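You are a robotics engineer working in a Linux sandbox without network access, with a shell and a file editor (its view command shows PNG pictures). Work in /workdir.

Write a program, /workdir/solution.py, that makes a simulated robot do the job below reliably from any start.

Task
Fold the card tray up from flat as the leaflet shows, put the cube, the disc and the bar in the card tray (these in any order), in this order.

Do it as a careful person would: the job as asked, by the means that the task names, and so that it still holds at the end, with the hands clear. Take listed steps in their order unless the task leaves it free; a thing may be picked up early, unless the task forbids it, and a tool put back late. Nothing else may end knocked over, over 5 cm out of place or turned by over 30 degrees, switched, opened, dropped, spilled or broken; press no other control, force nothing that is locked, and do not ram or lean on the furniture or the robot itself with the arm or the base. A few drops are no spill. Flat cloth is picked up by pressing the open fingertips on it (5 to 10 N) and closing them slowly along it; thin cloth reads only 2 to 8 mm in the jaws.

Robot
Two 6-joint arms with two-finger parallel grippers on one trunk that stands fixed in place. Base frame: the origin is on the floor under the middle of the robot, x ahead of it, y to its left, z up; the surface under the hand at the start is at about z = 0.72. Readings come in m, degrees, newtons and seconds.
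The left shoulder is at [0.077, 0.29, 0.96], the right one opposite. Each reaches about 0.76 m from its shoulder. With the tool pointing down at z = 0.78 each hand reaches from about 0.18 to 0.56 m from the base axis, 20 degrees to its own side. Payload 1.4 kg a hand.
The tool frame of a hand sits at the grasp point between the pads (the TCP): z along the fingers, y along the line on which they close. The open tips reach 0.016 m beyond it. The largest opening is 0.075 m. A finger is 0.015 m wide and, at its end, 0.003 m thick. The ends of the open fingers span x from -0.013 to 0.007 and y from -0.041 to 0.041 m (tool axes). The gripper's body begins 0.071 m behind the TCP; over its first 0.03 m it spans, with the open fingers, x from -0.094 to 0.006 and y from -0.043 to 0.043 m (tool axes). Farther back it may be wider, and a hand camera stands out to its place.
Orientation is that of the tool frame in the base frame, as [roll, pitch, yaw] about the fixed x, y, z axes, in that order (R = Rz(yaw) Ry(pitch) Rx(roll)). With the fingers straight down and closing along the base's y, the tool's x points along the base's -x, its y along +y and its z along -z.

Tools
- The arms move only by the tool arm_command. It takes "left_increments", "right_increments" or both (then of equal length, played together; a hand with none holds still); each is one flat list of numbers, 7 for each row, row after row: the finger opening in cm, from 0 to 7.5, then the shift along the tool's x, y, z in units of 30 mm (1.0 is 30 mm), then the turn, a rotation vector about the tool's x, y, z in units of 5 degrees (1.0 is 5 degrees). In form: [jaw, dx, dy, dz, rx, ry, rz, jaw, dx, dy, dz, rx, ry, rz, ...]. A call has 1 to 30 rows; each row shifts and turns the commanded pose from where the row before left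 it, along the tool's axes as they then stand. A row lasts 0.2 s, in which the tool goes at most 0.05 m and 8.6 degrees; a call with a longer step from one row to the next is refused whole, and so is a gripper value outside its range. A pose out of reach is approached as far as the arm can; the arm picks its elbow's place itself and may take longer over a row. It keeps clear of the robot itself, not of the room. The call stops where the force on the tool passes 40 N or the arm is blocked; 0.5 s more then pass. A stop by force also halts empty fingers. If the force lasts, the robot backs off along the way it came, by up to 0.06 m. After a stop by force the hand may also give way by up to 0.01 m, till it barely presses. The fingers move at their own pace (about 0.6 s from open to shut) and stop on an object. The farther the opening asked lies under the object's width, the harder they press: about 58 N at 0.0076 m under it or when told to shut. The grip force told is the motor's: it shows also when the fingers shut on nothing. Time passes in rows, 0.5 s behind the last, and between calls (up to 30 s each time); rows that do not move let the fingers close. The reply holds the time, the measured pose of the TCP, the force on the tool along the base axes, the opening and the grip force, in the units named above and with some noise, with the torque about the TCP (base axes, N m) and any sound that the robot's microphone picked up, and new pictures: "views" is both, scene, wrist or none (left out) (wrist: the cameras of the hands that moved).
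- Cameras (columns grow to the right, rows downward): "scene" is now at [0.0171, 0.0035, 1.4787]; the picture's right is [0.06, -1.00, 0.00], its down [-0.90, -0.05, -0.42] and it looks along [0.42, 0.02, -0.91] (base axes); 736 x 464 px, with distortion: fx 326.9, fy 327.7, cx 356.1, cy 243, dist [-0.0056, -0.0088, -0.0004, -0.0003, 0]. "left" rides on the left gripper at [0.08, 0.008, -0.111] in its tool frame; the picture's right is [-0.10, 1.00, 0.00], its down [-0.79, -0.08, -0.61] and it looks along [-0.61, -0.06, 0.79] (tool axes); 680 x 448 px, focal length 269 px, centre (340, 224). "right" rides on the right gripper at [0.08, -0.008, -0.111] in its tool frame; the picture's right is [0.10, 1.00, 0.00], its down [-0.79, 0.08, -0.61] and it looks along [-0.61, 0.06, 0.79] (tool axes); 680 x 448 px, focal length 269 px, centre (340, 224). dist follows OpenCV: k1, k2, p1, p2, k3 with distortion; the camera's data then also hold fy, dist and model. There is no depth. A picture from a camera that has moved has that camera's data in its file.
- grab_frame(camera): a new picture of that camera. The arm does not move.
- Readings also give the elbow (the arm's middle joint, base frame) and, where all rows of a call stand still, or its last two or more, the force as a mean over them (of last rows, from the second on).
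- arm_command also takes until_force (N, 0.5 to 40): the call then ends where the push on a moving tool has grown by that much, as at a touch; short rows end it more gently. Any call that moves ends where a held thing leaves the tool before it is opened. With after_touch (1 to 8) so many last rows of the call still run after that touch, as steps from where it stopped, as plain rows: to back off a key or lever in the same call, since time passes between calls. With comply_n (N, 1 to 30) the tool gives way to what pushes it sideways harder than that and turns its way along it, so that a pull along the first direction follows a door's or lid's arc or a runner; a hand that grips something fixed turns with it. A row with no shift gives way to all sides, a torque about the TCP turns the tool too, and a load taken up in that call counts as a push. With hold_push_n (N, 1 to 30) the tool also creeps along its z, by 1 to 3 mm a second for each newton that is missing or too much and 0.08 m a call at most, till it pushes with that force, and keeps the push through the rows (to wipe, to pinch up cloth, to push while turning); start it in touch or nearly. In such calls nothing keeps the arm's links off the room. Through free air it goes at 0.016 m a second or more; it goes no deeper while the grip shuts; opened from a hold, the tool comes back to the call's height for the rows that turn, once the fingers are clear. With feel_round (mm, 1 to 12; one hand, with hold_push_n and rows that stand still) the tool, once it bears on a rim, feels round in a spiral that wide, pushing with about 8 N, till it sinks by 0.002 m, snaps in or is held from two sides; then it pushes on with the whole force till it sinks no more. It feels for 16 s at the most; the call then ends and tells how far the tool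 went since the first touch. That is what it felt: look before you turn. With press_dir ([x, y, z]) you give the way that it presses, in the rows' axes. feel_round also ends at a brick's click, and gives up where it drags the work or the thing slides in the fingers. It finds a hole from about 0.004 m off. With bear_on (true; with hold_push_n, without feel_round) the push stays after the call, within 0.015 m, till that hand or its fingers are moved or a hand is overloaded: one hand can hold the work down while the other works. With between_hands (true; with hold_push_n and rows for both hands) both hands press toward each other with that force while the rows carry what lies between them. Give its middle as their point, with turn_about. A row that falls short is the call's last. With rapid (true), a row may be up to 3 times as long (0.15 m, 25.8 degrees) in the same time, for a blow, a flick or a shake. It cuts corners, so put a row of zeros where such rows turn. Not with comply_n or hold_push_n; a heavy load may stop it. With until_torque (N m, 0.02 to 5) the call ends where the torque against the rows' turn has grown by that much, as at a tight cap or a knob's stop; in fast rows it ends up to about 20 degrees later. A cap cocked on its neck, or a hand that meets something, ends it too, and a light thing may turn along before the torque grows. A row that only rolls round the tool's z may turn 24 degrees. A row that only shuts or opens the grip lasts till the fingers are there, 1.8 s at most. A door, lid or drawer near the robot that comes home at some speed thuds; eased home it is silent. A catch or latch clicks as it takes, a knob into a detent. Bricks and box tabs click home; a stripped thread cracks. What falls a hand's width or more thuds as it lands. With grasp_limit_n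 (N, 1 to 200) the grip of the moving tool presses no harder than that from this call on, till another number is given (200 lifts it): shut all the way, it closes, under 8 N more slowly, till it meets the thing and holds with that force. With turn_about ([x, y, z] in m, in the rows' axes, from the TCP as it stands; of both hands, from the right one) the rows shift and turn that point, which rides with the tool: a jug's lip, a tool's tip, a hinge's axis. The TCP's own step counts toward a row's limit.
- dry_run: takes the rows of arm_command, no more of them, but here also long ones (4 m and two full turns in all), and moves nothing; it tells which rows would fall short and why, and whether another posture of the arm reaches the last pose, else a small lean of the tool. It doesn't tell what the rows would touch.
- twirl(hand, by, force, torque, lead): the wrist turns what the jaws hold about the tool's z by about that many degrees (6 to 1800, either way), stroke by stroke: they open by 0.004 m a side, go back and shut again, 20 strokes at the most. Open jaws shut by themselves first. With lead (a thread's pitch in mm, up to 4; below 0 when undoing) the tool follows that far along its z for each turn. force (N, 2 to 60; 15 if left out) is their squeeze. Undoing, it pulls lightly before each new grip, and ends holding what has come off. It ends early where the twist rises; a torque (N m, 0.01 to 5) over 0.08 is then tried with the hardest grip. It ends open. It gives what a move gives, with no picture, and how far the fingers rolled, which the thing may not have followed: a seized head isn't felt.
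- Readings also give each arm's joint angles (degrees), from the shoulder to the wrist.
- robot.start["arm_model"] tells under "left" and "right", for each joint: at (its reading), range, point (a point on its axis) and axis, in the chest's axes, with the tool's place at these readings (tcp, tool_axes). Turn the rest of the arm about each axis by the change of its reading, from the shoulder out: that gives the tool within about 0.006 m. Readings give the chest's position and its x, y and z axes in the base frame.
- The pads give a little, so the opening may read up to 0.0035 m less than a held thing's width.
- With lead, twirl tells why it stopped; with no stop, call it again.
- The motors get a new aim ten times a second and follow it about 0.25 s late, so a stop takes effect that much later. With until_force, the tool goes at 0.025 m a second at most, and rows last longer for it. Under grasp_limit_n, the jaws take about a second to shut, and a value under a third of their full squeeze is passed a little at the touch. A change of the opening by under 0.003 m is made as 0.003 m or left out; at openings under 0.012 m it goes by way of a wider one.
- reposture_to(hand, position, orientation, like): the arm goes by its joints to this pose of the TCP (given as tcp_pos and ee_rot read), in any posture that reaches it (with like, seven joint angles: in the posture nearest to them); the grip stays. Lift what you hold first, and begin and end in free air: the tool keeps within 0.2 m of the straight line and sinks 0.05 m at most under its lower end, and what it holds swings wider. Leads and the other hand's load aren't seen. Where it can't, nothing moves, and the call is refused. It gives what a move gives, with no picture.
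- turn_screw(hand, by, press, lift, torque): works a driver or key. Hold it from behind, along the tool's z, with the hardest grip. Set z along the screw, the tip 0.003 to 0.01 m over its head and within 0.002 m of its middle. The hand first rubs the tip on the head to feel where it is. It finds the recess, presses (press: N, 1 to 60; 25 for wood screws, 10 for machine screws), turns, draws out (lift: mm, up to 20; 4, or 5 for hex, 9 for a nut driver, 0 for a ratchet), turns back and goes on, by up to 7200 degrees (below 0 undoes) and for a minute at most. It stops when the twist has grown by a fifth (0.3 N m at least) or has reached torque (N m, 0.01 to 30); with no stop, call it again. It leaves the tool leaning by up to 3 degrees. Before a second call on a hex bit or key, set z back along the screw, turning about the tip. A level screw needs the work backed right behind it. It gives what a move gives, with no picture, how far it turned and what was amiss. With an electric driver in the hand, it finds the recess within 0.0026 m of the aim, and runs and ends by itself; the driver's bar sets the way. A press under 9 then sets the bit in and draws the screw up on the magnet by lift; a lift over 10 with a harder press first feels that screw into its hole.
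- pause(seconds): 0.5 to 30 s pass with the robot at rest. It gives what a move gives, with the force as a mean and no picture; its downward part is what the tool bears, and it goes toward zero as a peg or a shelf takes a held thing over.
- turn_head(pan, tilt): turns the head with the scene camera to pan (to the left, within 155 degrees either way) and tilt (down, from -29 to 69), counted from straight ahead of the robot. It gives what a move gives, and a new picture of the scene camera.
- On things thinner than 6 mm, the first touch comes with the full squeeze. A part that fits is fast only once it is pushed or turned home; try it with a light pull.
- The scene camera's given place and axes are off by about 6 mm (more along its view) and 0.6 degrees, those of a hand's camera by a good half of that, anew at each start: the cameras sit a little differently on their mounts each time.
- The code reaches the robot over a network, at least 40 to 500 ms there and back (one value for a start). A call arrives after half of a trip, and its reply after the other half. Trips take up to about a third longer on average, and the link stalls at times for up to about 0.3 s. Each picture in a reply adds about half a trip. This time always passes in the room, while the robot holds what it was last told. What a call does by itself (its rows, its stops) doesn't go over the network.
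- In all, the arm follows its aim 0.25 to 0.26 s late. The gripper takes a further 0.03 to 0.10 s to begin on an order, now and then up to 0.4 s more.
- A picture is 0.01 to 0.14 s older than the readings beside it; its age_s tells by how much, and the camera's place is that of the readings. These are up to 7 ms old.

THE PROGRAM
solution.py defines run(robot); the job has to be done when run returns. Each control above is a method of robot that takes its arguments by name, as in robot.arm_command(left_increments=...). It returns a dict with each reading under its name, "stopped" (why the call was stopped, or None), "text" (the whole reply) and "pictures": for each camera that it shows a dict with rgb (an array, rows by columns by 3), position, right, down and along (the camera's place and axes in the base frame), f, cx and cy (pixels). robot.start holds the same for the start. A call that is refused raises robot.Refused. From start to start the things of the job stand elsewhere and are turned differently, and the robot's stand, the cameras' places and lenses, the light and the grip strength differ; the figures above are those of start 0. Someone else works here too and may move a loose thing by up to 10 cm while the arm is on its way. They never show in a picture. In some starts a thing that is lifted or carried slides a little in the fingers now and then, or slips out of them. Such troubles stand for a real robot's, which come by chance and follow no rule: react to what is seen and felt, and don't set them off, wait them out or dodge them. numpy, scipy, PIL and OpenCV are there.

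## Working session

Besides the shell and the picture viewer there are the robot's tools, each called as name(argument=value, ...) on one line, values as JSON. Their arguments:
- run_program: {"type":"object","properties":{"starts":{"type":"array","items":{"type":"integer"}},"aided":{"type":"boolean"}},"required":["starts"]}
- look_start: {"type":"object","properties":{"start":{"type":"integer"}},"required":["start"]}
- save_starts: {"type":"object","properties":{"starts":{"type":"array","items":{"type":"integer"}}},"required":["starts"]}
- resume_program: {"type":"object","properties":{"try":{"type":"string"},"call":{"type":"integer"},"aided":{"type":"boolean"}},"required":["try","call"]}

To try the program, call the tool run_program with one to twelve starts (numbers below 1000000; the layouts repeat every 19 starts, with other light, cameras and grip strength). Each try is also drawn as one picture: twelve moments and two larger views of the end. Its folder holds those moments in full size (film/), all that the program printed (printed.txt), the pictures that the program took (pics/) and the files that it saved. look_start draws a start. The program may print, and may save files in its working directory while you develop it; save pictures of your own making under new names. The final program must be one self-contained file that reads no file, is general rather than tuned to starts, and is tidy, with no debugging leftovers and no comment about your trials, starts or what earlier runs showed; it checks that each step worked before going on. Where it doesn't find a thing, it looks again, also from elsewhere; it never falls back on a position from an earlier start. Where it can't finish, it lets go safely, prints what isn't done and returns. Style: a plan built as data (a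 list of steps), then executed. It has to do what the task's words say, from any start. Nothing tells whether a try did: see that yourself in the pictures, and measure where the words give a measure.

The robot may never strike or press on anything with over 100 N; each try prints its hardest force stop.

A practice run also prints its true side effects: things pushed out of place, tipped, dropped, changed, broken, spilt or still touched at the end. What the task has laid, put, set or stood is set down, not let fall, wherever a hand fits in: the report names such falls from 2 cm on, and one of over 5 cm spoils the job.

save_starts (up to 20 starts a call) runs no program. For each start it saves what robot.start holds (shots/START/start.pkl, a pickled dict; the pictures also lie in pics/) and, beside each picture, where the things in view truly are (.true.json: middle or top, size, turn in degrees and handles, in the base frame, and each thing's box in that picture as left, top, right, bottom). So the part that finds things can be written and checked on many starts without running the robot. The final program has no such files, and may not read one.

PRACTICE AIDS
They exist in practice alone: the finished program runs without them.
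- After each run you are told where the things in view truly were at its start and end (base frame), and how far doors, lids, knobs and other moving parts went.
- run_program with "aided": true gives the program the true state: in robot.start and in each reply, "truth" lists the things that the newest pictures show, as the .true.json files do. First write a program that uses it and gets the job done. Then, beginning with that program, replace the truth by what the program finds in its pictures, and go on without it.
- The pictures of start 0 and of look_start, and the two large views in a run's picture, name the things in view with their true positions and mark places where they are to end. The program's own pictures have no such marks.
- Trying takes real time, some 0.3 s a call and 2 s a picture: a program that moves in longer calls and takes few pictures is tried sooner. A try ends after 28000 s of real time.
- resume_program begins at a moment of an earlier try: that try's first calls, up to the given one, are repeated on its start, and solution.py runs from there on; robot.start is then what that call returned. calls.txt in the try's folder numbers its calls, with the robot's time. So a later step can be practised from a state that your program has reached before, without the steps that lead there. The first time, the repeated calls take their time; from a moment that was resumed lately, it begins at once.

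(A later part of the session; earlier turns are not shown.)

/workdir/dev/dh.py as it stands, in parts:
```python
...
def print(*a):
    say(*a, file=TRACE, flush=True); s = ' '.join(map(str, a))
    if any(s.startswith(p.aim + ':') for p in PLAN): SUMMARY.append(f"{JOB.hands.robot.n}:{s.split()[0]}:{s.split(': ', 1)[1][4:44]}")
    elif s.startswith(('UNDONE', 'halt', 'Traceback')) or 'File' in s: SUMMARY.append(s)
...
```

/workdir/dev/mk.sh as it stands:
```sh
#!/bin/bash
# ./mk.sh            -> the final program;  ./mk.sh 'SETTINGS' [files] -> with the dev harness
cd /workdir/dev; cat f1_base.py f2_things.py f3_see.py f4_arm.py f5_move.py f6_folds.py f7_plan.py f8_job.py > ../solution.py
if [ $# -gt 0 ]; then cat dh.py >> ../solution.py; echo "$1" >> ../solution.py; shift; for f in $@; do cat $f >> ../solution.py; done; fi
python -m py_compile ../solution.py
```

resume_program(try="117_start164", call=553, aided=true)

```text
start 164: the program ran to its end; ended at 1751 s after 10 calls; force stops 0; side effects: none; picture: runs/120_start164/film.png
truly, at the start (base frame, m): card tray middle [0.323, -0.147, 0.721], turned -164.0 degrees; cube middle [0.542, 0.105, 0.736], turned 125.0 degrees; card tray inside top [0.324, -0.151, 0.723], turned -164.0 degrees; disc middle [0.644, -0.122, 0.73], turned 100.0 degrees; bar middle [0.735, -0.018, 0.729], turned -149.0 degrees; card tray back wall middle [0.347, -0.232, 0.721], turned to 0.0 degrees (shut 90.0, open 0.0); card tray left back ear middle [0.464, -0.197, 0.721], turned to 0.0 degrees (shut 90.0, open 0.0); card tray left front ear middle [0.417, -0.03, 0.721], turned to 0.0 degrees (shut 90.0, open 0.0); card tray front wall middle [0.299, -0.062, 0.721], turned to 0.0 degrees (shut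 90.0, open 0.0); card tray left outer wall middle [0.443, -0.113, 0.721], turned to 0.0 degrees (shut 90.0, open 0.0); leaflet middle [0.585, -0.424, 0.853], turned -137.0 degrees; card tray left wall top middle [0.472, -0.105, 0.721], turned to 0.0 degrees (shut 90.0, open 0.0); card tray right back ear middle [0.229, -0.263, 0.721], turned to 0.0 degrees (shut 90.0, open 0.0); card tray left inner wall middle [0.5, -0.097, 0.721], turned to 0.0 degrees (shut 90.0, open 0.0); card tray right outer wall middle [0.203, -0.181, 0.721], turned to 0.0 degrees (shut 90.0, open 0.0); card tray right front ear middle [0.182, -0.096, 0.721], turned to 0.0 degrees (shut 90.0, open 0.0)
truly, at the end (base frame, m): card tray middle [0.384, -0.061, 0.721], turned -101.0 degrees; cube middle [0.542, 0.105, 0.736], turned 125.0 degrees; card tray inside top [0.388, -0.061, 0.723], turned -101.0 degrees; disc middle [0.644, -0.122, 0.73], turned 100.0 degrees; bar middle [0.74, -0.014, 0.729], turned -158.0 degrees; card tray back wall middle [0.445, -0.073, 0.748], turned to 89.4 degrees (shut 90.0, open 0.0); card tray left outer wall middle [0.403, 0.036, 0.748], turned to 89.5 degrees (shut 90.0, open 0.0); card tray left wall top middle [0.403, 0.033, 0.774], turned to 92.6 degrees (shut 90.0, open 0.0); card tray left inner wall middle [0.402, 0.029, 0.748], turned to 86.6 degrees (shut 90.0, open 0.0); black air hose middle [0.076, -0.491, 0.724]; card tray right wall top middle [0.365, -0.154, 0.774], turned to 91.9 degrees (shut 90.0, open 0.0); black hose plug middle [0.174, -0.589, 0.727], turned 45.0 degrees; card tray right outer wall middle [0.365, -0.157, 0.748], turned to 89.5 degrees (shut 90.0, open 0.0); card tray right inner wall middle [0.366, -0.15, 0.748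], turned to 87.3 degrees (shut 90.0, open 0.0); red air hose middle [0.043, -0.524, 0.724]; red hose plug middle [0.148, -0.629, 0.727], turned 45.0 degrees
truly, parts that move: card tray back wall turns from 90 (shut) to 0 (open) degrees: 0 at the start, 0 to 89.4 on the way, 89.4 at the end; card tray left back ear turns from 90 (shut) to 0 (open) degrees: 0 at the start, 0 to 0 on the way, 0 at the end; card tray left front ear turns from 90 (shut) to 0 (open) degrees: 0 at the start, 0 to 0 on the way, 0 at the end; card tray front wall turns from 90 (shut) to 0 (open) degrees: 0 at the start, 0 to 0 on the way, 0 at the end; card tray left outer wall turns from 90 (shut) to 0 (open) degrees: 0 at the start, 0 to 89.5 on the way, 89.5 at the end; card tray left wall top turns from 90 (shut) to 0 (open) degrees: 0 at the start, 0 to 92.6 on the way, 92.6 at the end; card tray right back ear turns from 90 (shut) to 0 (open) degrees: 0 at the start, 0 to 0 on the way, 0 at the end; card tray left inner wall turns from 90 (shut) to 0 (open) degrees: 0 at the start, 0 to 86.6 on the way, 86.6 at the end
0 [0.7224, -0.003, 0.763] [138.6, 50.7, 97.0] [0.2, -0.1, 1.7] [-0.08, -0.05, 0.01] [93.9, 16.8, 81.4] None False
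-4 [0.7206, -0.002, 0.7564] [139.3, 50.5, 97.5] [-4.1, 2.5, 2.8] [-0.06, -0.06, 0.0] [93.6, 18.5, 81.4] None False
-4 [0.7224, -0.002, 0.7552] [138.2, 50.7, 96.6] [1.2, -1.3, 0.1] [0.04, 0.21, 0.0] [95.2, 16.2, 81.3] None False
-4 [0.7205, -0.0011, 0.7481] [139.3, 50.5, 97.2] [-0.7, 0.4, 2.3] [-0.05, 0.22, -0.06] [96.5, 14.5, 80.9] None False
-4 [0.7291, -0.0074, 0.7667] [133.8, 52.8, 92.3] [-2.2, 1.0, 9.0] [-0.08, 0.18, -0.12] [95.1, 16.4, 80.2] None False
16 [0.7207, -0.0012, 0.7587] [139.1, 50.6, 97.1] [-3.4, 2.1, 0.0] [-0.05, -0.04, -0.05] [91.7, 21.9, 81.0] None False
4 [0.7213, -0.001, 0.765] [139.0, 50.6, 97.1] [-5.1, 3.3, 1.6] [-0.1, -0.08, -0.06] [91.1, 22.0, 81.1] None False
4 [0.7174, 0.0011, 0.7589] [141.0, 49.8, 98.7] [6.3, -2.9, -4.6] [-0.04, 0.06, 0.0] [90.5, 23.3, 81.1] None False
4 [0.7166, 0.0015, 0.7629] [141.3, 49.6, 98.9] [8.8, -3.9, -4.5] [0.05, 0.1, 0.0] [89.4, 24.6, 81.1] None False
4 [0.7204, -0.0003, 0.7732] [139.8, 50.3, 97.7] [0.0, 0.5, -1.0] [-0.09, -0.03, -0.03] [88.9, 24.1, 81.1] None False
```

```bash
cd /workdir; cat > solution.py <<'E'
import numpy as np
from scipy.spatial.transform import Rotation
def run(robot):
    s = robot.start
    R = Rotation.from_euler('xyz', s['left_ee_rot'], degrees=True).as_matrix()
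    up = R.T @ [0, 0, 1] / 0.03
    show = lambda o: f"{o['left_tcp_pos'][2] * 1000:.0f}/{o['left_joint angles'][3]:.0f}/{o['left_joint angles'][4]:.0f}"
    print([show(robot.pause(seconds=0.5)) for _ in range(5)])
    for d in (8, 20, -13, -15):
        o = robot.arm_command(left_increments=[4.2, *(up * d / 3000), 0, 0, 0] * 3 + [4.2, 0, 0, 0, 0, 0, 0])
        print(d, show(o), [show(robot.pause(seconds=0.5)) for _ in range(5)])
E
```

```text
(no output)
```

resume_program(try="117_start164", call=553, aided=true)

```text
start 164: the program ran to its end; ended at 1774 s after 29 calls; force stops 0; side effects: none; picture: runs/121_start164/film.png
truly, at the start (base frame, m): card tray middle [0.323, -0.147, 0.721], turned -164.0 degrees; cube middle [0.542, 0.105, 0.736], turned 125.0 degrees; card tray inside top [0.324, -0.151, 0.723], turned -164.0 degrees; disc middle [0.644, -0.122, 0.73], turned 100.0 degrees; bar middle [0.735, -0.018, 0.729], turned -149.0 degrees; card tray back wall middle [0.347, -0.232, 0.721], turned to 0.0 degrees (shut 90.0, open 0.0); card tray left back ear middle [0.464, -0.197, 0.721], turned to 0.0 degrees (shut 90.0, open 0.0); card tray left front ear middle [0.417, -0.03, 0.721], turned to 0.0 degrees (shut 90.0, open 0.0); card tray front wall middle [0.299, -0.062, 0.721], turned to 0.0 degrees (shut 90.0, open 0.0); card tray left outer wall middle [0.443, -0.113, 0.721], turned to 0.0 degrees (shut 90.0, open 0.0); leaflet middle [0.585, -0.424, 0.853], turned -137.0 degrees; card tray left wall top middle [0.472, -0.105, 0.721], turned to 0.0 degrees (shut 90.0, open 0.0); card tray right back ear middle [0.229, -0.263, 0.721], turned to 0.0 degrees (shut 90.0, open 0.0); card tray left inner wall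 middle [0.5, -0.097, 0.721], turned to 0.0 degrees (shut 90.0, open 0.0); card tray right outer wall middle [0.203, -0.181, 0.721], turned to 0.0 degrees (shut 90.0, open 0.0); card tray right front ear middle [0.182, -0.096, 0.721], turned to 0.0 degrees (shut 90.0, open 0.0)
truly, at the end (base frame, m): card tray middle [0.384, -0.061, 0.721], turned -101.0 degrees; cube middle [0.542, 0.105, 0.736], turned 125.0 degrees; card tray inside top [0.388, -0.061, 0.723], turned -101.0 degrees; disc middle [0.644, -0.122, 0.73], turned 100.0 degrees; bar middle [0.741, -0.014, 0.729], turned -158.0 degrees; card tray back wall middle [0.445, -0.073, 0.748], turned to 89.4 degrees (shut 90.0, open 0.0); card tray left outer wall middle [0.403, 0.036, 0.748], turned to 89.5 degrees (shut 90.0, open 0.0); card tray left inner wall middle [0.402, 0.029, 0.748], turned to 86.6 degrees (shut 90.0, open 0.0); card tray left wall top middle [0.403, 0.033, 0.774], turned to 92.6 degrees (shut 90.0, open 0.0); black air hose middle [0.076, -0.491, 0.724]; card tray right wall top middle [0.365, -0.154, 0.774], turned to 91.9 degrees (shut 90.0, open 0.0); black hose plug middle [0.174, -0.589, 0.727], turned 45.0 degrees; card tray right outer wall middle [0.365, -0.157, 0.748], turned to 89.5 degrees (shut 90.0, open 0.0); card tray right inner wall middle [0.366, -0.15, 0.748], turned to 87.3 degrees (shut 90.0, open 0.0); red air hose middle [0.043, -0.524, 0.724]; red hose plug middle [0.148, -0.629, 0.727], turned 45.0 degrees
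truly, parts that move: card tray back wall turns from 90 (shut) to 0 (open) degrees: 0 at the start, 0 to 89.4 on the way, 89.4 at the end; card tray left back ear turns from 90 (shut) to 0 (open) degrees: 0 at the start, 0 to 0 on the way, 0 at the end; card tray left front ear turns from 90 (shut) to 0 (open) degrees: 0 at the start, 0 to 0 on the way, 0 at the end; card tray front wall turns from 90 (shut) to 0 (open) degrees: 0 at the start, 0 to 0 on the way, 0 at the end; card tray left outer wall turns from 90 (shut) to 0 (open) degrees: 0 at the start, 0 to 89.5 on the way, 89.5 at the end; card tray left wall top turns from 90 (shut) to 0 (open) degrees: 0 at the start, 0 to 92.6 on the way, 92.6 at the end; card tray right back ear turns from 90 (shut) to 0 (open) degrees: 0 at the start, 0 to 0 on the way, 0 at the end; card tray left inner wall turns from 90 (shut) to 0 (open) degrees: 0 at the start, 0 to 86.6 on the way, 86.6 at the end
['763/17/8', '763/17/8', '763/17/8', '763/17/8', '763/17/8']
8 769/20/7 ['769/20/7', '769/20/7', '770/20/7', '770/20/7', '769/20/7']
20 784/25/8 ['787/24/8', '787/24/8', '787/24/8', '784/24/8', '784/24/8']
-13 766/24/7 ['766/25/7', '766/25/7', '766/25/7', '766/25/7', '766/25/7']
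-15 757/25/4 ['757/25/4', '757/25/4', '757/25/4', '757/25/4', '756/25/4']
```

```bash
cd /workdir/dev; ./mk.sh; diff /workdir/solution.py bak/solution_117.py && echo same; wc -l f[1-8]_*.py /workdir/solution.py; cat f8_job.py
```

```text
same
   131 f1_base.py
   171 f2_things.py
   280 f3_see.py
   221 f4_arm.py
   198 f5_move.py
   300 f6_folds.py
   117 f7_plan.py
   421 f8_job.py
  1839 /workdir/solution.py
  3678 total
# ---------------------------------------------------------------------------------------------------- the job

HEAD_POSES = ((-12, 58), (-22, 64), (0, 52))        # pan and tilt
SLOTS = {Bar: ((0,), (0, -12, 12)), Cube: ((49, -49), (0, -12, 12)), Disc: ((49, -49), (0, -12, 12))}      # x and y in the tray
ANY_SLOT = range(-56, 57, 8), range(-24, 25, 12)


class Job:
    """What is known of the things on the table, and the actions that change them."""

    def __init__(self, robot):
        self.hands = Hands(robot)
        self.arms = self.hands.arms[::-1]
        self.table = self.tray = self.leaflet = None
        self.parts, self.placed, self.clicks = {}, set(), defaultdict(list)
        self.tries, self.mishaps = Counter(), Counter()
        self.calibrated, self.head_poses = False, cycle(HEAD_POSES)

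    def around(self, *ignored):
        """The boxes that hold the things on the table, apart from those named."""
        return boxes_of(thing for thing in (self.leaflet, self.tray, *self.parts.values()) if thing and thing not in ignored)

    def away(self):
        return [arm for arm in self.arms if norm(arm.aim - PARKED[arm.hand]) > 0.1]

    def park(self, busy=None):
        for arm in sorted(set(self.away()) - {busy}, key=lambda arm: -arm.tip(arm.q)[0][2]):
            self.hands.travel(arm, PARKED[arm.hand], OPEN, self.around())

    def let_go(self):
        for arm in sorted(self.away(), key=lambda arm: arm is not self.hands.mover):
            with suppress(Trouble):
                self.hands.withdraw(arm)

    # ------------------------------------------------------------------------------------------------ looking

    def turn_head(self):
        pan, tilt = next(self.head_poses)
        self.hands.call('turn_head', pan=pan, tilt=tilt)

    def survey(self):
        """Finds the table, the flat blank, the leaflet and the parts."""
        for arm in self.away():
            self.hands.travel(arm, np.r_[arm.aim[0], PARKED[arm.hand][1:]], OPEN, [])
        self.park()
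        self.turn_head()
        scene = self.hands.view('scene')
        self.table = table_top(scene)
        self.leaflet = locate(scene, scene.paper(), Leaflet((*self.table.middle, -135)), 0.35, np.arange(-60, 61, 5))[0]
        blank, quality = fit_tray([scene], Tray((*self.table.middle, -135)), [{}], 0.35, np.arange(-88, 90, 4))
        if quality < 0.45:
            raise Trouble('the blank is not to be seen')
        self.tray = blank
        self.find_parts(scene)

    def find_parts(self, view, kinds=PARTS):
        """Notes where the view shows these parts on the table."""
        free = cv2.erode(view.outline(self.table)[0], np.ones((3, 3))) * view.without(boxes_of([self.leaflet, self.tray]))
        guesses = [kind((*self.table.middle, 0)) for kind in kinds if kind not in self.placed]
        while guesses:
            finds = [locate(view, view.part(guess) * free, guess, self.table.span, np.arange(0, guess.period, 15))
                     for guess in guesses]
            part, score = max(finds, key=lambda pair: pair[1])
            if score < 0.55:
                break
            self.parts[type(part)], free = part, free * view.without(part.boxes())
            guesses = [guess for guess in guesses if guess.name != part.name]

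    def calibrate(self):
        """Shows the blank to each hand's camera from many sides, and fits the errors of the arms and cameras to it."""
        shots, tips = [(self.hands.cameras['scene'], self.hands.view('scene'), self.tray)], []
        for arm in self.arms:
            aims, _, seen = viewpoints(arm, self.tray.points(), self.around())
            aims, picks, points = aims[seen > 0.6 * seen.max(initial=0)], [PARKED[arm.hand]], []
            for _ in range(min(8, len(aims))):
                picks.append(aims[norm((aims[:, None] - picks) * (2, 1, 1, 1, 1, 0.5)).min(1).argmax()])
            for aim in sorted(picks[1:], key=lambda aim: aim[5]):
                with suppress(Trouble):
                    self.hands.travel(arm, aim, OPEN, self.around())
                view = self.hands.view(arm.hand)
                shots.append((arm, view, locate(view, view.card(), self.tray, 0.05, np.arange(-12, 13, 4))[0]))
                points.append([fingertip(view.light, guess) for guess in arm.fingertips(view, arm.errors)])
            points = [pair for pair in points if all(point is not None for point in pair)]
            tips += [(arm, view, np.median(points, 0))] if points else []
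            self.park()
        before = self.tray
        self.look()
        if norm(self.tray.points() - before.points()).max() > 0.005:
            raise Trouble('the blank was moved meanwhile')
        for reach in (14, 5):
            edges = [(carrier, view, trace(view, blank, reach)) for carrier, view, blank in shots]
            self.tray, misses = calibrate([edge for edge in edges if len(edge[2][0]) > 20], tips, self.tray)
            for carrier, view, _ in shots:
                view.pos, view.R = carrier.camera(view, carrier.errors)
            shots = [(carrier, view, self.tray) for carrier, view, _ in shots]
        if len(misses) < 9 or np.median(misses) > 1:
            raise Trouble('the pictures of the blank do not agree')
        self.calibrated, self.table = True, table_top(shots[0][1])
        self.leaflet = climb(fitness(shots[0][1], shots[0][1].paper()), self.leaflet)
        self.find_parts(shots[0][1])

    def gaze(self, arm, points, frame=None):
        """A list with a hand camera's view of the points, if the arm can get one; with a frame, from over its x axis."""
        aims, eyes, seen = viewpoints(arm, points, self.around())
        if not len(aims):
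            return []
        aside = np.abs(frame.local(eyes)[:, 1]) / 200 if frame else norm(eyes - points.mean(0))
        self.hands.travel(arm, aims[np.argmax(seen - aside - norm(aims - arm.aim) / 1000)], OPEN, self.around())
        return [self.hands.view(arm.hand)]

    def look(self, arms=(), outcomes=({},)):
        """Measures the tray's place and creases anew, in views of these hands' cameras and of the scene camera."""
        corners = np.concatenate([np.arange(len(Tray.FLAT)), *[CARRIED[crease] for crease in outcomes[0]] * 3])
        views = []
        for arms, span, turn in ((arms, 0.05, 15), ((), 0.25, 88), (self.arms, 0.25, 88)):
            for arm in arms:
                views += self.gaze(arm, self.tray.points()[corners], self.tray.frame)
                self.park()
            self.park()
            scene = self.hands.view('scene')
            tray, quality = fit_tray(views + [scene], self.tray, outcomes, span, np.arange(-turn, turn + 1, 5))
            if quality > 0.5:
                self.note_tray(tray)
                self.check_ears(views + [scene])
                self.check_parts(scene)
                return self.find_parts(scene)
        raise Trouble('the tray is not to be seen')

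    def note_tray(self, tray):
        """An end counts as locked if it stands closed after it was pressed, and has clicked twice or was pressed again."""
        for kind in self.placed:
            part = self.parts[kind]
            place = tray.frame.world(self.tray.frame.local(part.frame.origin))
            self.parts[kind] = kind((*place[:2], part.frame.yaw + tray.frame.yaw - self.tray.frame.yaw))
        closed = [('locked', end) for end in SIGNS if tray.angles['outer', end] > CLOSED and not self.mishaps['locked', end]]
        self.tray = tray.marked(*[('square', side) for side in SIGNS if tray.angles['wall', side] > SQUARE],
                                *[mark for mark in closed if len(self.clicks[mark]) + self.tries[mark] > 2])

    def check_ears(self, views):
        """An ear at an open end stays counted as swung in unless it is seen to stand out."""
        score = partial(covered, [(view, view.card()) for view in views])
        for ear in sorted(self.tray.marks & set(Tray.CREASES)):
            outward = self.tray.changed(0, {ear: 0})
            if self.tray.angles['outer', ear[1]] < CLOSED and score(outward) > score(self.tray) + 100:
                self.tray, outward.marks = outward, outward.marks - {ear}

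    def check_parts(self, view):
        """A part stays counted as put in only while it is seen in the tray."""
        for kind in sorted(self.placed, key=PARTS.index):
            self.note_part(kind, self.spot(view, self.parts[kind]))
            if not self.inside(self.parts.get(kind)):
                self.placed.remove(kind)

    def note_part(self, kind, seen):
        if seen:
            self.parts[kind] = seen
        else:
            self.parts.pop(kind, None)

    def left_out(self):
        return [kind for kind in PARTS if kind not in self.placed]

    def seek(self, kind):
        """Searches the table and the tray for a part: with the scene camera turned anew, then with the hands' cameras."""
        def views():
            self.turn_head()
            self.look()
            yield self.hands.view('scene')
            middle, corners = np.r_[self.table.middle, TABLE], self.table.points()
            for arm, place in product(self.arms, (self.tray.frame.origin, *(corners[::len(corners) // 5 or 1] + middle) / 2)):
                self.park(arm)
                yield from self.gaze(arm, place + cuboid(0.1, 0.1, 0))

        for view in views():
            self.find_parts(view, [kind] * (kind not in self.parts))
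            if kind not in self.parts:
                seen = self.spot(view, kind(self.tray.frame.pose), 0.09)
                self.note_part(kind, self.inside(seen) and seen)
            if kind in self.parts:
                return

    def spot(self, view, part, span=0.04):
        """The part as a view shows it near its expected place, or None."""
        others = [self.parts[kind] for kind in self.placed - {type(part)}]
        walls = [box for box in self.tray.boxes()[1:] if box.divides(view.pos, part.face().mean(0))]
        evidence = view.part(part) * view.without(boxes_of(others) + walls)
        seen, score = locate(view, evidence, part, span, np.arange(-part.period / 2, part.period / 2, 7.5))
        if score > 0.55:
            return seen.changed(UP * (part.frame.yaw - seen.frame.yaw)) if isinstance(part, Disc) else seen

    def inside(self, part):
        return bool(part) and np.all(np.abs(self.tray.frame.local(part.frame.origin)[:2]) < (90, 58))

    def approach(self, arm, stop, thing):
        """Brings a hand to its first stop over a thing."""
        self.hands.travel(arm, arm.solve(*placed([stop], thing.frame))[0][0], 0 if stop.grip else stop.gap, self.around())

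    def check_tray(self, arm):
        """Makes sure, from the hand that is about to touch it, that the tray is still in its place."""
        view = self.hands.view(arm.hand)
        score = fitness(view, view.card())
        if score(self.tray) < 0.9 * score(climb(score, self.tray, sizes=(32, 16, 8))):
            raise Trouble('the tray is not where it was')

    # ------------------------------------------------------------------------------------------------ working

    @contextmanager
    def watching(self, arms, outcomes=({},)):
        """Looks at the tray after an action, also if that was broken off."""
        try:
            yield
        except Trouble:
            self.let_go()
            self.park()
            self.look(arms, outcomes)
            raise
        self.look(arms, outcomes)

    def fold(self, stage):
        """Does one of the stage's works, unless the tray or a part first has to be moved to make room for it."""
        boxes, works = self.around(self.tray), stage(self.tray)
        way = first(self.way(work, boxes) for work in works)
        cramped = clearance(self.tray.frame.world(self.tray.cloud()), self.leaflet.boxes()) < 7
        plans = (self.plan_tray(ahead(stage, self.tray, work), margin) for margin in (10, 5) for work in works)
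        move = (cramped or not way) and first(plans)
        if move:
            self.move_tray(*move)
        elif way:
            self.do(*way)
        else:
            self.make_room()

    def make_room(self):
        for part in sorted(self.parts.values(), key=lambda part: off_centre(part.frame.pose)):
            if self.plan_aside(part, self.around(part)):
                return self.move_part(type(part), Job.plan_aside)
        self.look(self.arms[:1])
        raise Trouble('there is no room to go on')

    def way(self, work, boxes):
        """How to do a work on the tray where it lies, or None. After two mishaps in a row the next ways come first."""
        skip = self.mishaps[work.mark] // 2 * len(work.folds) // 3 % len(work.folds)
        work = replace(work, folds=work.folds[skip:] + work.folds[:skip])
        fold, k, held = choose(self.arms, work, self.tray.frame.pose[None], boxes, 3)[0]
        return (work, self.arms[k], work.folds[fold], work.holds[held]) if fold >= 0 else None

    def do(self, work, arm, stops, holding):
        holder, self.hands.heard = self.hands.other(arm), self.clicks[work.mark]
        self.tray.marks -= {work.mark}
        self.mishaps[work.mark] += 1
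        with self.watching([arm], work.outcomes):
            if holding:
                self.approach(holder, holding[0], self.tray)
                self.check_tray(holder)
                self.hands.follow(holder, self.tray.frame, holding[1:])
                slid = holder.tip(holder.q)[0] - self.tray.frame.world(holding[-1].place)
                self.tray = self.tray.changed(slid * (1, 1, 0))
            self.approach(arm, stops[0], self.tray)
            if not holding:
                self.check_tray(arm)
            self.tries[work.mark] += 1
            self.hands.follow(arm, self.tray.frame, stops[1:])
            self.mishaps[work.mark] = 0
            if work.mark in Tray.CREASES:           # an ear is hard to see, but it was felt in the grip all the way
                self.tray = self.tray.marked(work.mark)
            if holding:
                self.hands.follow(holder, self.tray.frame, holding[:1])
                self.hands.travel(holder, PARKED[holder.hand], OPEN, self.around())

    def plan_tray(self, works, margin):
        """A move of the tray to where as many as may be of these works can be done in turn, or None."""
        boxes, grips = self.around(self.tray), tray_grips(self.tray)
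        places = grid(*TRAY_AREA, self.tray.frame.yaw + np.arange(0, 1 if grips[0][2].press else 360, 10))
        frames, prospects = Frame(places), []
        gaps = clearance(frames.world(self.tray.cloud()), boxes)
        free = (self.table.inside(frames.world(FOOTPRINT)).min(1) > 0) & (gaps > 5 + margin)
        goals, costs = places[free], np.maximum(1 - gaps[free] / 35, 0)
        for work in works:
            choice = choose(self.arms, work, goals, boxes, margin)[:, 0]
            if not np.any(choice >= 0):
                break
            goals, costs = goals[choice >= 0], (costs + choice / len(work.folds))[choice >= 0]
            prospects.append((goals, costs))
        return first(find_move(self.arms, self.tray, grips, *prospect, places[free], boxes, (40, 75))
                     for prospect in reversed(prospects))

    def move_tray(self, arm, grip, goal, lift):
        with self.watching([arm]):
            self.approach(arm, grip[0], self.tray)
            self.check_tray(arm)
            try:
                self.hands.follow(arm, WORLD, carry(grip, self.tray.frame.pose, goal, lift)[1:])
            except Trouble:                         # the tray looks alike from both ends; the hand tells how far it has turned
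                tip, R = arm.tip(arm.q)
                R = R @ grip[2].R.T
                goal = np.r_[(tip - R @ grip[2].place / 1000)[:2], atan2(R[1, 0], R[0, 0])]
                raise
            finally:
                self.tray = self.tray.changed(goal - self.tray.frame.pose)

    def stations(self, part):
        """The free places on the table that a part may be taken to."""
        places = part.frame.pose + grid(*[np.arange(-0.24, 0.25, 0.03)] * 2, np.arange(-90, 91, 30))
        points, boxes = Frame(places).world(part.cloud()), self.around(self.parts[type(part)])
        return places[(self.table.inside(points).min(1) > 20) & (clearance(points, boxes) > 40) & (not self.inside(part))]

    def plan_aside(self, part, boxes):
        """A move of the part away from where the tray is worked on, or None."""
        places = self.stations(part)
        gains = off_centre(places) - off_centre(part.frame.pose)
        goals = (gains > 0.06) & (self.table.inside(places) > 60)
        return first(carries(self.arms, part, part_grips(part), places[goals], -6 * gains[goals], boxes, (25, 68)))

    def plan_slot(self, part, xs, ys, boxes):
        """A move of the part to one of these places in the tray, or from the table to where it is better reached, or None."""
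        cloud = part.cloud()
        spots = grid(xs, ys, [yaw for yaw in range(0, 360, 15) if np.abs(cloud @ rz(yaw)[0]).max() < 24])
        goals = self.tray.frame.world(spots) * (1, 1, 0) + (spots + self.tray.frame.yaw) * UP
        fits, costs = clearance(Frame(goals).world(cloud), boxes) > 9, np.abs(spots[:, 1]) / 60
        return find_move(self.arms, part, part_grips(part), goals[fits], costs[fits], self.stations(part), boxes, (68,),
                         (far_grips(part), drags(part)))

    def plan_put(self, part, boxes):
        """The part's next move toward the tray, or None. As a last resort it counts on the little that an arm can stretch."""
        nearer = part.changed(-0.01 * unit(part.frame.pose * (1, 1, 0)))
        options = [(part, *SLOTS[type(part)])] + [(part, *ANY_SLOT), (nearer, *ANY_SLOT)] * (not self.inside(part))
        return first(self.plan_slot(*option, boxes) for option in options)

    def move_part(self, kind, planner=plan_put):
        """Takes a part into the tray or a stage nearer to it, or to where another planner says."""
        if kind not in self.parts:
            self.seek(kind)
        for _ in range(5):
            if kind not in self.parts:
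                raise Trouble(f'the {kind.name} is not to be seen')
            part = self.parts[kind]
            boxes = self.around(part, self.tray) + self.tray.boxes()[1:]
            move = planner(self, part, boxes)
            if not move and self.inside(part):
                return self.placed.add(kind)
            if not move:
                del self.parts[kind]
                raise Trouble(f'the {kind.name} cannot be reached')
            arm, grip, goal, lift = move
            self.park(arm)
            self.approach(arm, grip[0], part)
            view = self.hands.view(arm.hand)
            seen = self.spot(view, part)
            seen, sunk = gauge(view, seen) if seen else (None, 0)
            self.note_part(kind, seen)
            off = norm(seen.points() - part.points()).max() if seen else np.inf
            if off < 0.008 or off < 0.025 and can_carry(arm, grip, seen.frame.pose, goal, lift, boxes):
                break
        else:
            raise Trouble(f'the {kind.name} does not stay in its place')
        stops = carry(grip, seen.frame.pose, goal, lift, sunk)
        self.note_part(kind, None)
        with self.watching([]):
            self.hands.follow(arm, WORLD, stops[:-4])
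            try:
                if self.inside(kind(goal)):
                    self.check_tray(arm)
            except Trouble:
                self.hands.follow(arm, WORLD, carry(grip, goal, seen.frame.pose, lift)[3:])
                raise
            self.hands.follow(arm, WORLD, stops[-4:])
            self.parts[kind] = kind(goal)
            self.placed |= {kind} if self.inside(kind(goal)) else set()


# ---------------------------------------------------------------------------------------------------- the plan

@dataclass
class Step:
    aim: str
    done: callable              # tells of the job whether the aim is reached
    act: callable               # brings the job a move nearer to it
    moves: int                  # how many of these it may take
    needed: bool = True         # the later steps cannot be done without it


def folding(aim, moves):
    return Step(aim, lambda job: not STAGES[aim](job.tray), partial(Job.fold, stage=STAGES[aim]), moves)


def putting(kind):
    return Step(f'put the {kind.name} in the tray', lambda job: kind in job.placed, partial(Job.move_part, kind=kind), 12, False)


PLAN = [Step('find the blank', lambda job: job.tray, Job.survey, 4),
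        Step('learn where the hands truly are', lambda job: job.calibrated, Job.calibrate, 3),
        folding('stand the long walls up', 36),
        folding('crease the long walls square', 12),
        folding('swing the ears in', 20),
        folding('roll the ends over and lock their tabs', 24),
        *[putting(kind) for kind in PARTS],
        Step('see that all three lie in the tray', lambda job: not job.left_out(),
             lambda job: job.move_part(job.left_out()[0]), 6)]


def carry_out(job, plan):
    """Takes the steps in order, as far as it can; gives those that are left undone."""
    for number, step in enumerate(plan):
        for _ in range(step.moves):
            if step.done(job):
                break
            try:
                step.act(job)
            except (Trouble, ValueError, LookupError, RuntimeError) as trouble:
                print(f'{step.aim}: {trouble}')
                job.let_go()
                with suppress(Trouble):
                    job.park()
        if step.needed and not step.done(job):
            return plan[number:]
    return [step for step in plan if not step.done(job)]


def run(robot):
    undone = carry_out(Job(robot), PLAN)
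    print('Not done: ' + '; '.join(step.aim for step in undone) if undone else 'The tray is folded and holds the three parts.')
```

```bash
cd /workdir/dev; cat f5_move.py
```

```text
# ---------------------------------------------------------------------------------------------------- moving

FIRM = 200                                          # the grip without a limit
FRICTION = np.array([0.07, 0.22, 0.12, 0.42, 0.4, 0.5])     # the degrees by which the joints trail what they are told
STIFFNESS = 2.5                                     # N for each mm that a hand is aimed below what it bears on


@dataclass
class Stop:
    """A waypoint in a thing's frame."""
    place: tuple                # of the point between the fingertips
    R: np.ndarray               # the tool's axes
    gap: float                  # the opening, in mm
    finger: int = 0             # with 1 or -1, place is that of the fingertip on this side
    pace: float = 22            # mm for each row on the way here; a degree counts as 3 mm
    rest: int = 0               # rows that stand still here
    grip: float = 0             # the fingers shut with this force; gap is then only what is expected
    squeeze: float = 0          # or they close in steps until they press with this force, and then stay as they are
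    press: float = 0            # the hand bears down with this force
    wait: float = 0             # seconds to stay here
    settle: bool = False        # the hand is brought exactly here, in free air
    centre: bool = False        # the stops that follow shift to where the shut fingers have found the card
    until_click: bool = False   # left out once the tabs have clicked

    def tcp(self):
        return self.place - self.R @ (TIP * 1000 + (0, self.finger * (self.gap / 2 + 1), 0))

    def moved(self, shift, R):
        return replace(self, place=R @ self.place + shift, R=R @ self.R)


def placed(stops, frame):
    """The TCP's places and axes in the world at these stops; for an array of frames, a row of them for each."""
    return frame.world([stop.tcp() for stop in stops]), frame.R[..., None, :, :] @ np.array([stop.R for stop in stops])


class Hands:
    """Moves the arms, one at a time, and takes pictures."""

    def __init__(self, robot):
        self.robot, self.heard, self.mover = robot, [], None
        self.arms = [Arm(robot.start, hand) for hand in HANDS]
        self.cameras = {'scene': Head(), **dict(zip(HANDS, self.arms))}
        for arm in self.arms:
            self.other(arm).neighbour = arm.parking_box()

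    def other(self, arm):
        return self.arms[arm is self.arms[0]]

    def call(self, control, **arguments):
        try:
            reply = getattr(self.robot, control)(**arguments)
        except self.robot.Refused as refusal:
            raise Trouble(str(refusal))
        if 'left_tcp_pos' in reply:
            for arm in self.arms:
                arm.read(reply)
        self.heard += ['click'] * reply['text'].count('click')
        return reply

    def view(self, camera):
        """A new picture, without what the arms hide."""
        view = self.cameras[camera].view(self.call('grab_frame', camera=camera)['pictures'][camera])
        view.hide_shelf()
        for arm in self.arms:
            view.hide(arm.balls(arm.q, arm.width), RADII + 0.003)
        return view

    def halt(self, arm, reply):
        """Makes the robot hold an arm where a reply has read it, unless it does so already."""
        arm.halt()
        if 'now the measured one' not in reply['text']:
            with suppress(self.robot.Refused):
                self.robot.reposture_to(hand=arm.hand, position=reply[f'{arm.hand}_tcp_pos'],
                                        orientation=reply[f'{arm.hand}_ee_rot'], like=reply[f'{arm.hand}_joint angles'])

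    def play(self, arm, rows, limit=FIRM, free=True, **options):
        """Plays rows of six joint aims and an opening, making up for friction if the joints are free to follow.

        Fingers that are not told to grip may lose touch on the way.
        """
        self.mover = arm
        while len(rows):
            chunk, rows = rows[:30], rows[30:]
            slacks = list(accumulate(np.diff(chunk[:, :6], axis=0, prepend=[arm.aim]), initial=arm.slack,
                                     func=lambda slack, step: np.clip(slack + step * free, -FRICTION, FRICTION)))[1:]
            told = chunk[:, :6] + slacks + arm.lead
            p, R = arm.chain.forward(np.vstack([arm.told, told]))[:2]
            back = R[:-1].swapaxes(1, 2)
            steps = np.column_stack([chunk[:, 6] / 10, apply(back, np.diff(p, axis=0)) / 0.03, rotvec(back @ R[1:]) / 5])
            options[f'{arm.hand}_increments'] = steps.round(6).ravel().tolist()
            reply, other = self.call('arm_command', grasp_limit_n=limit, **options), self.other(arm)
            arm.aim, arm.jaw, arm.told, arm.slack, bearing = chunk[-1, :6], chunk[-1, 6], told[-1], slacks[-1], other.aim
            for halted in self.arms if reply['stopped'] else [arm] if 'out of reach' in reply['text'] else []:
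                self.halt(halted, reply)
            slipped = re.search(r'row (\d+).*left the tool', reply['stopped'] or '')
            if slipped and arm.jaw:
                self.play(other, np.array([[*bearing, other.jaw]]))
                self.mover, rows = arm, np.vstack([chunk[int(slipped[1]) - 1:], rows])
            elif arm.aim is arm.q:
                raise Trouble(f'the {arm.hand} arm was held up: {reply["stopped"] or "out of reach"}')

    def line(self, arm, start, p, R, stop):
        """The rows from an earlier row straight to a pose of the TCP."""
        (p0, R0), jaw = arm.true(np.array(start[:6]))[:2], start[6] or stop.gap
        turning = rotvec(R @ R0.T)
        count = int(1 + max(max(1000 * norm(p - p0), 3 * norm(turning)) / stop.pace, norm(turning) / 6.5))
        share = np.minimum(np.arange(1, count + stop.rest + 1) / count, 1)[:, None]
        q, spare = arm.solve(p0 + share * (p - p0), Rotation.from_rotvec(share * turning, degrees=True).as_matrix() @ R0)
        if spare.min() < -3:
            raise Trouble(f'the {arm.hand} hand cannot reach')
        return np.hstack([q, (jaw + share * (stop.gap - jaw) * (not stop.squeeze)) * (not stop.grip)])

    def settle(self, arm):
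        """Leads the joints by what they fall short of their aims."""
        for _ in range(3):
            if norm(arm.tip(arm.q)[0] - arm.tip(arm.aim)[0]) > 0.0015:
                arm.lead = np.clip(arm.lead + 0.8 * (arm.aim - arm.q), -2.5, 2.5)
                self.play(arm, np.tile([*arm.aim, arm.jaw], (3, 1)))

    def bear(self, arm, p, R, stop, sink):
        """Aims deeper or less deep below a pose until the hand presses as it should; gives that depth."""
        stiffness = STIFFNESS
        for _ in range(6):
            missing = stop.press - arm.push
            if abs(missing) > 3:
                sink += np.clip(missing / stiffness, -5, 5) / 1000
                rows = self.line(arm, [*arm.aim, arm.jaw], p - UP * sink, R, replace(stop, rest=0))
                self.play(arm, rows, stop.grip or FIRM, free=False)
                stiffness *= 1.6 if missing * (stop.press - arm.push) < 0 else 1
        return sink

    def follow(self, arm, frame, stops):
        """Goes from stop to stop in straight lines, in as few calls as what is to be felt and done there allows."""
        rows, sink, shift = [], 0.0, 0.0
        for before, stop, following, p, R in zip(stops[:1] + stops, stops, stops[1:] + [None], *placed(stops, frame)):
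            if stop.until_click and len(self.heard) > 1:
                continue
            p = p + shift
            rows.append(self.line(arm, rows[-1][-1] if rows else [*arm.aim, arm.jaw], p - UP * sink * (stop.press > 0), R, stop))
            if following and stop.grip <= min(before.grip, following.grip) and not (stop.press or stop.wait or stop.settle):
                continue
            self.play(arm, np.concatenate(rows), stop.grip or FIRM)
            rows = []
            for _ in range(3):
                if stop.grip > before.grip and arm.grip < 2:        # the fingers are still on their way
                    self.play(arm, np.tile([*arm.aim, 0], (3, 1)), stop.grip)
            if stop.grip and stop.gap and not stop.gap * 0.3 < arm.width < stop.gap + 8:
                raise Trouble(f'the {arm.hand} hand does not hold what it should')
            if stop.settle:
                self.settle(arm)
            if stop.press:
                sink = self.bear(arm, p, R, stop, sink)
            while stop.squeeze > before.squeeze and arm.jaw > stop.gap + (2 if arm.grip > stop.squeeze else -4):
                self.play(arm, np.array([[*arm.aim, arm.jaw - 3.2]]))
            if stop.wait:
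                self.call('pause', seconds=stop.wait)
            if stop.centre:
                shift = shift + R[:, 1] * (R[:, 1] @ (arm.tip(arm.q)[0] - arm.tip(arm.aim)[0]))

    def travel(self, arm, goal, jaw, boxes):
        """Goes by the joints to an aim, by way of another where something is in the way."""
        other = self.other(arm)
        room = partial(arm.room, jaw=max(jaw, arm.width), boxes=boxes + [TOP], others=other.balls(other.q, other.width))
        share = np.linspace(0, 1, 16)[:, None]
        wanted = np.minimum(20, np.concatenate([room(arm.aim) - 2 + 40 * share, room(goal) - 2 + 40 * share[::-1]])[:, 0])
        detours = np.random.default_rng(0).normal(size=(400, 6)) * np.linspace(0, 1, 400)[:, None] * (30, 30, 30, 30, 15, 40)
        for via in (arm.aim + goal) / 2 + detours:
            way = np.concatenate([arm.aim + share * (via - arm.aim), via + share * (goal - via)])
            if arm.spare(via) > min(3, arm.spare(arm.aim)) and np.all(room(way) >= wanted):
                break
        else:
            raise Trouble(f'the {arm.hand} arm finds no free way')
        p, R = arm.chain.forward(way)[:2]
        lengths = np.maximum(norm(np.diff(p, axis=0)) / 0.035, norm(rotvec(R[:-1].swapaxes(1, 2) @ R[1:])) / 6.5)
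        lengths = np.maximum(lengths, np.abs(np.diff(way, axis=0)).max(1) / 6)
        marks = np.cumsum(np.r_[0, lengths + 1e-9])
        steps = np.r_[np.linspace(0, marks[-1], int(marks[-1]) + 2)[1:], marks[-1], marks[-1]]
        self.play(arm, np.column_stack([*[np.interp(steps, marks, joint) for joint in way.T], np.full(len(steps), jaw)]))
        if norm(arm.true(arm.q)[0] - arm.true(goal)[0]) > 0.025:
            raise Trouble(f'the {arm.hand} arm did not get there')

    def withdraw(self, arm):
        """Sets down what a hand may hold, opens it a little and draws it back out of the work."""
        here, R = arm.tip(arm.q)
        if arm.jaw == 0 and arm.width > 1.5:
            with suppress(Trouble):
                below = here * (1, 1, 0) + UP * TABLE - R @ TIP
                self.play(arm, self.line(arm, [*arm.aim, 0], below, R, Stop(here, R, 0, pace=4, grip=FIRM)), until_force=8)
            here, R = arm.tip(arm.q)
        loose = Stop(WORLD.local(here), R, np.clip(arm.width + 14, 30, OPEN), rest=4)
        self.follow(arm, WORLD, [loose])
        for way in (-R[:, 2], UP, unit(UP - R[:, 2] + unit(arm.chain.foot - here))) if loose.place[2] < 120 else ():
            with suppress(Trouble):
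                clear = replace(loose, place=loose.place + way * (130 - loose.place[2]), pace=12, rest=0)
                return self.follow(arm, WORLD, [clear])
```

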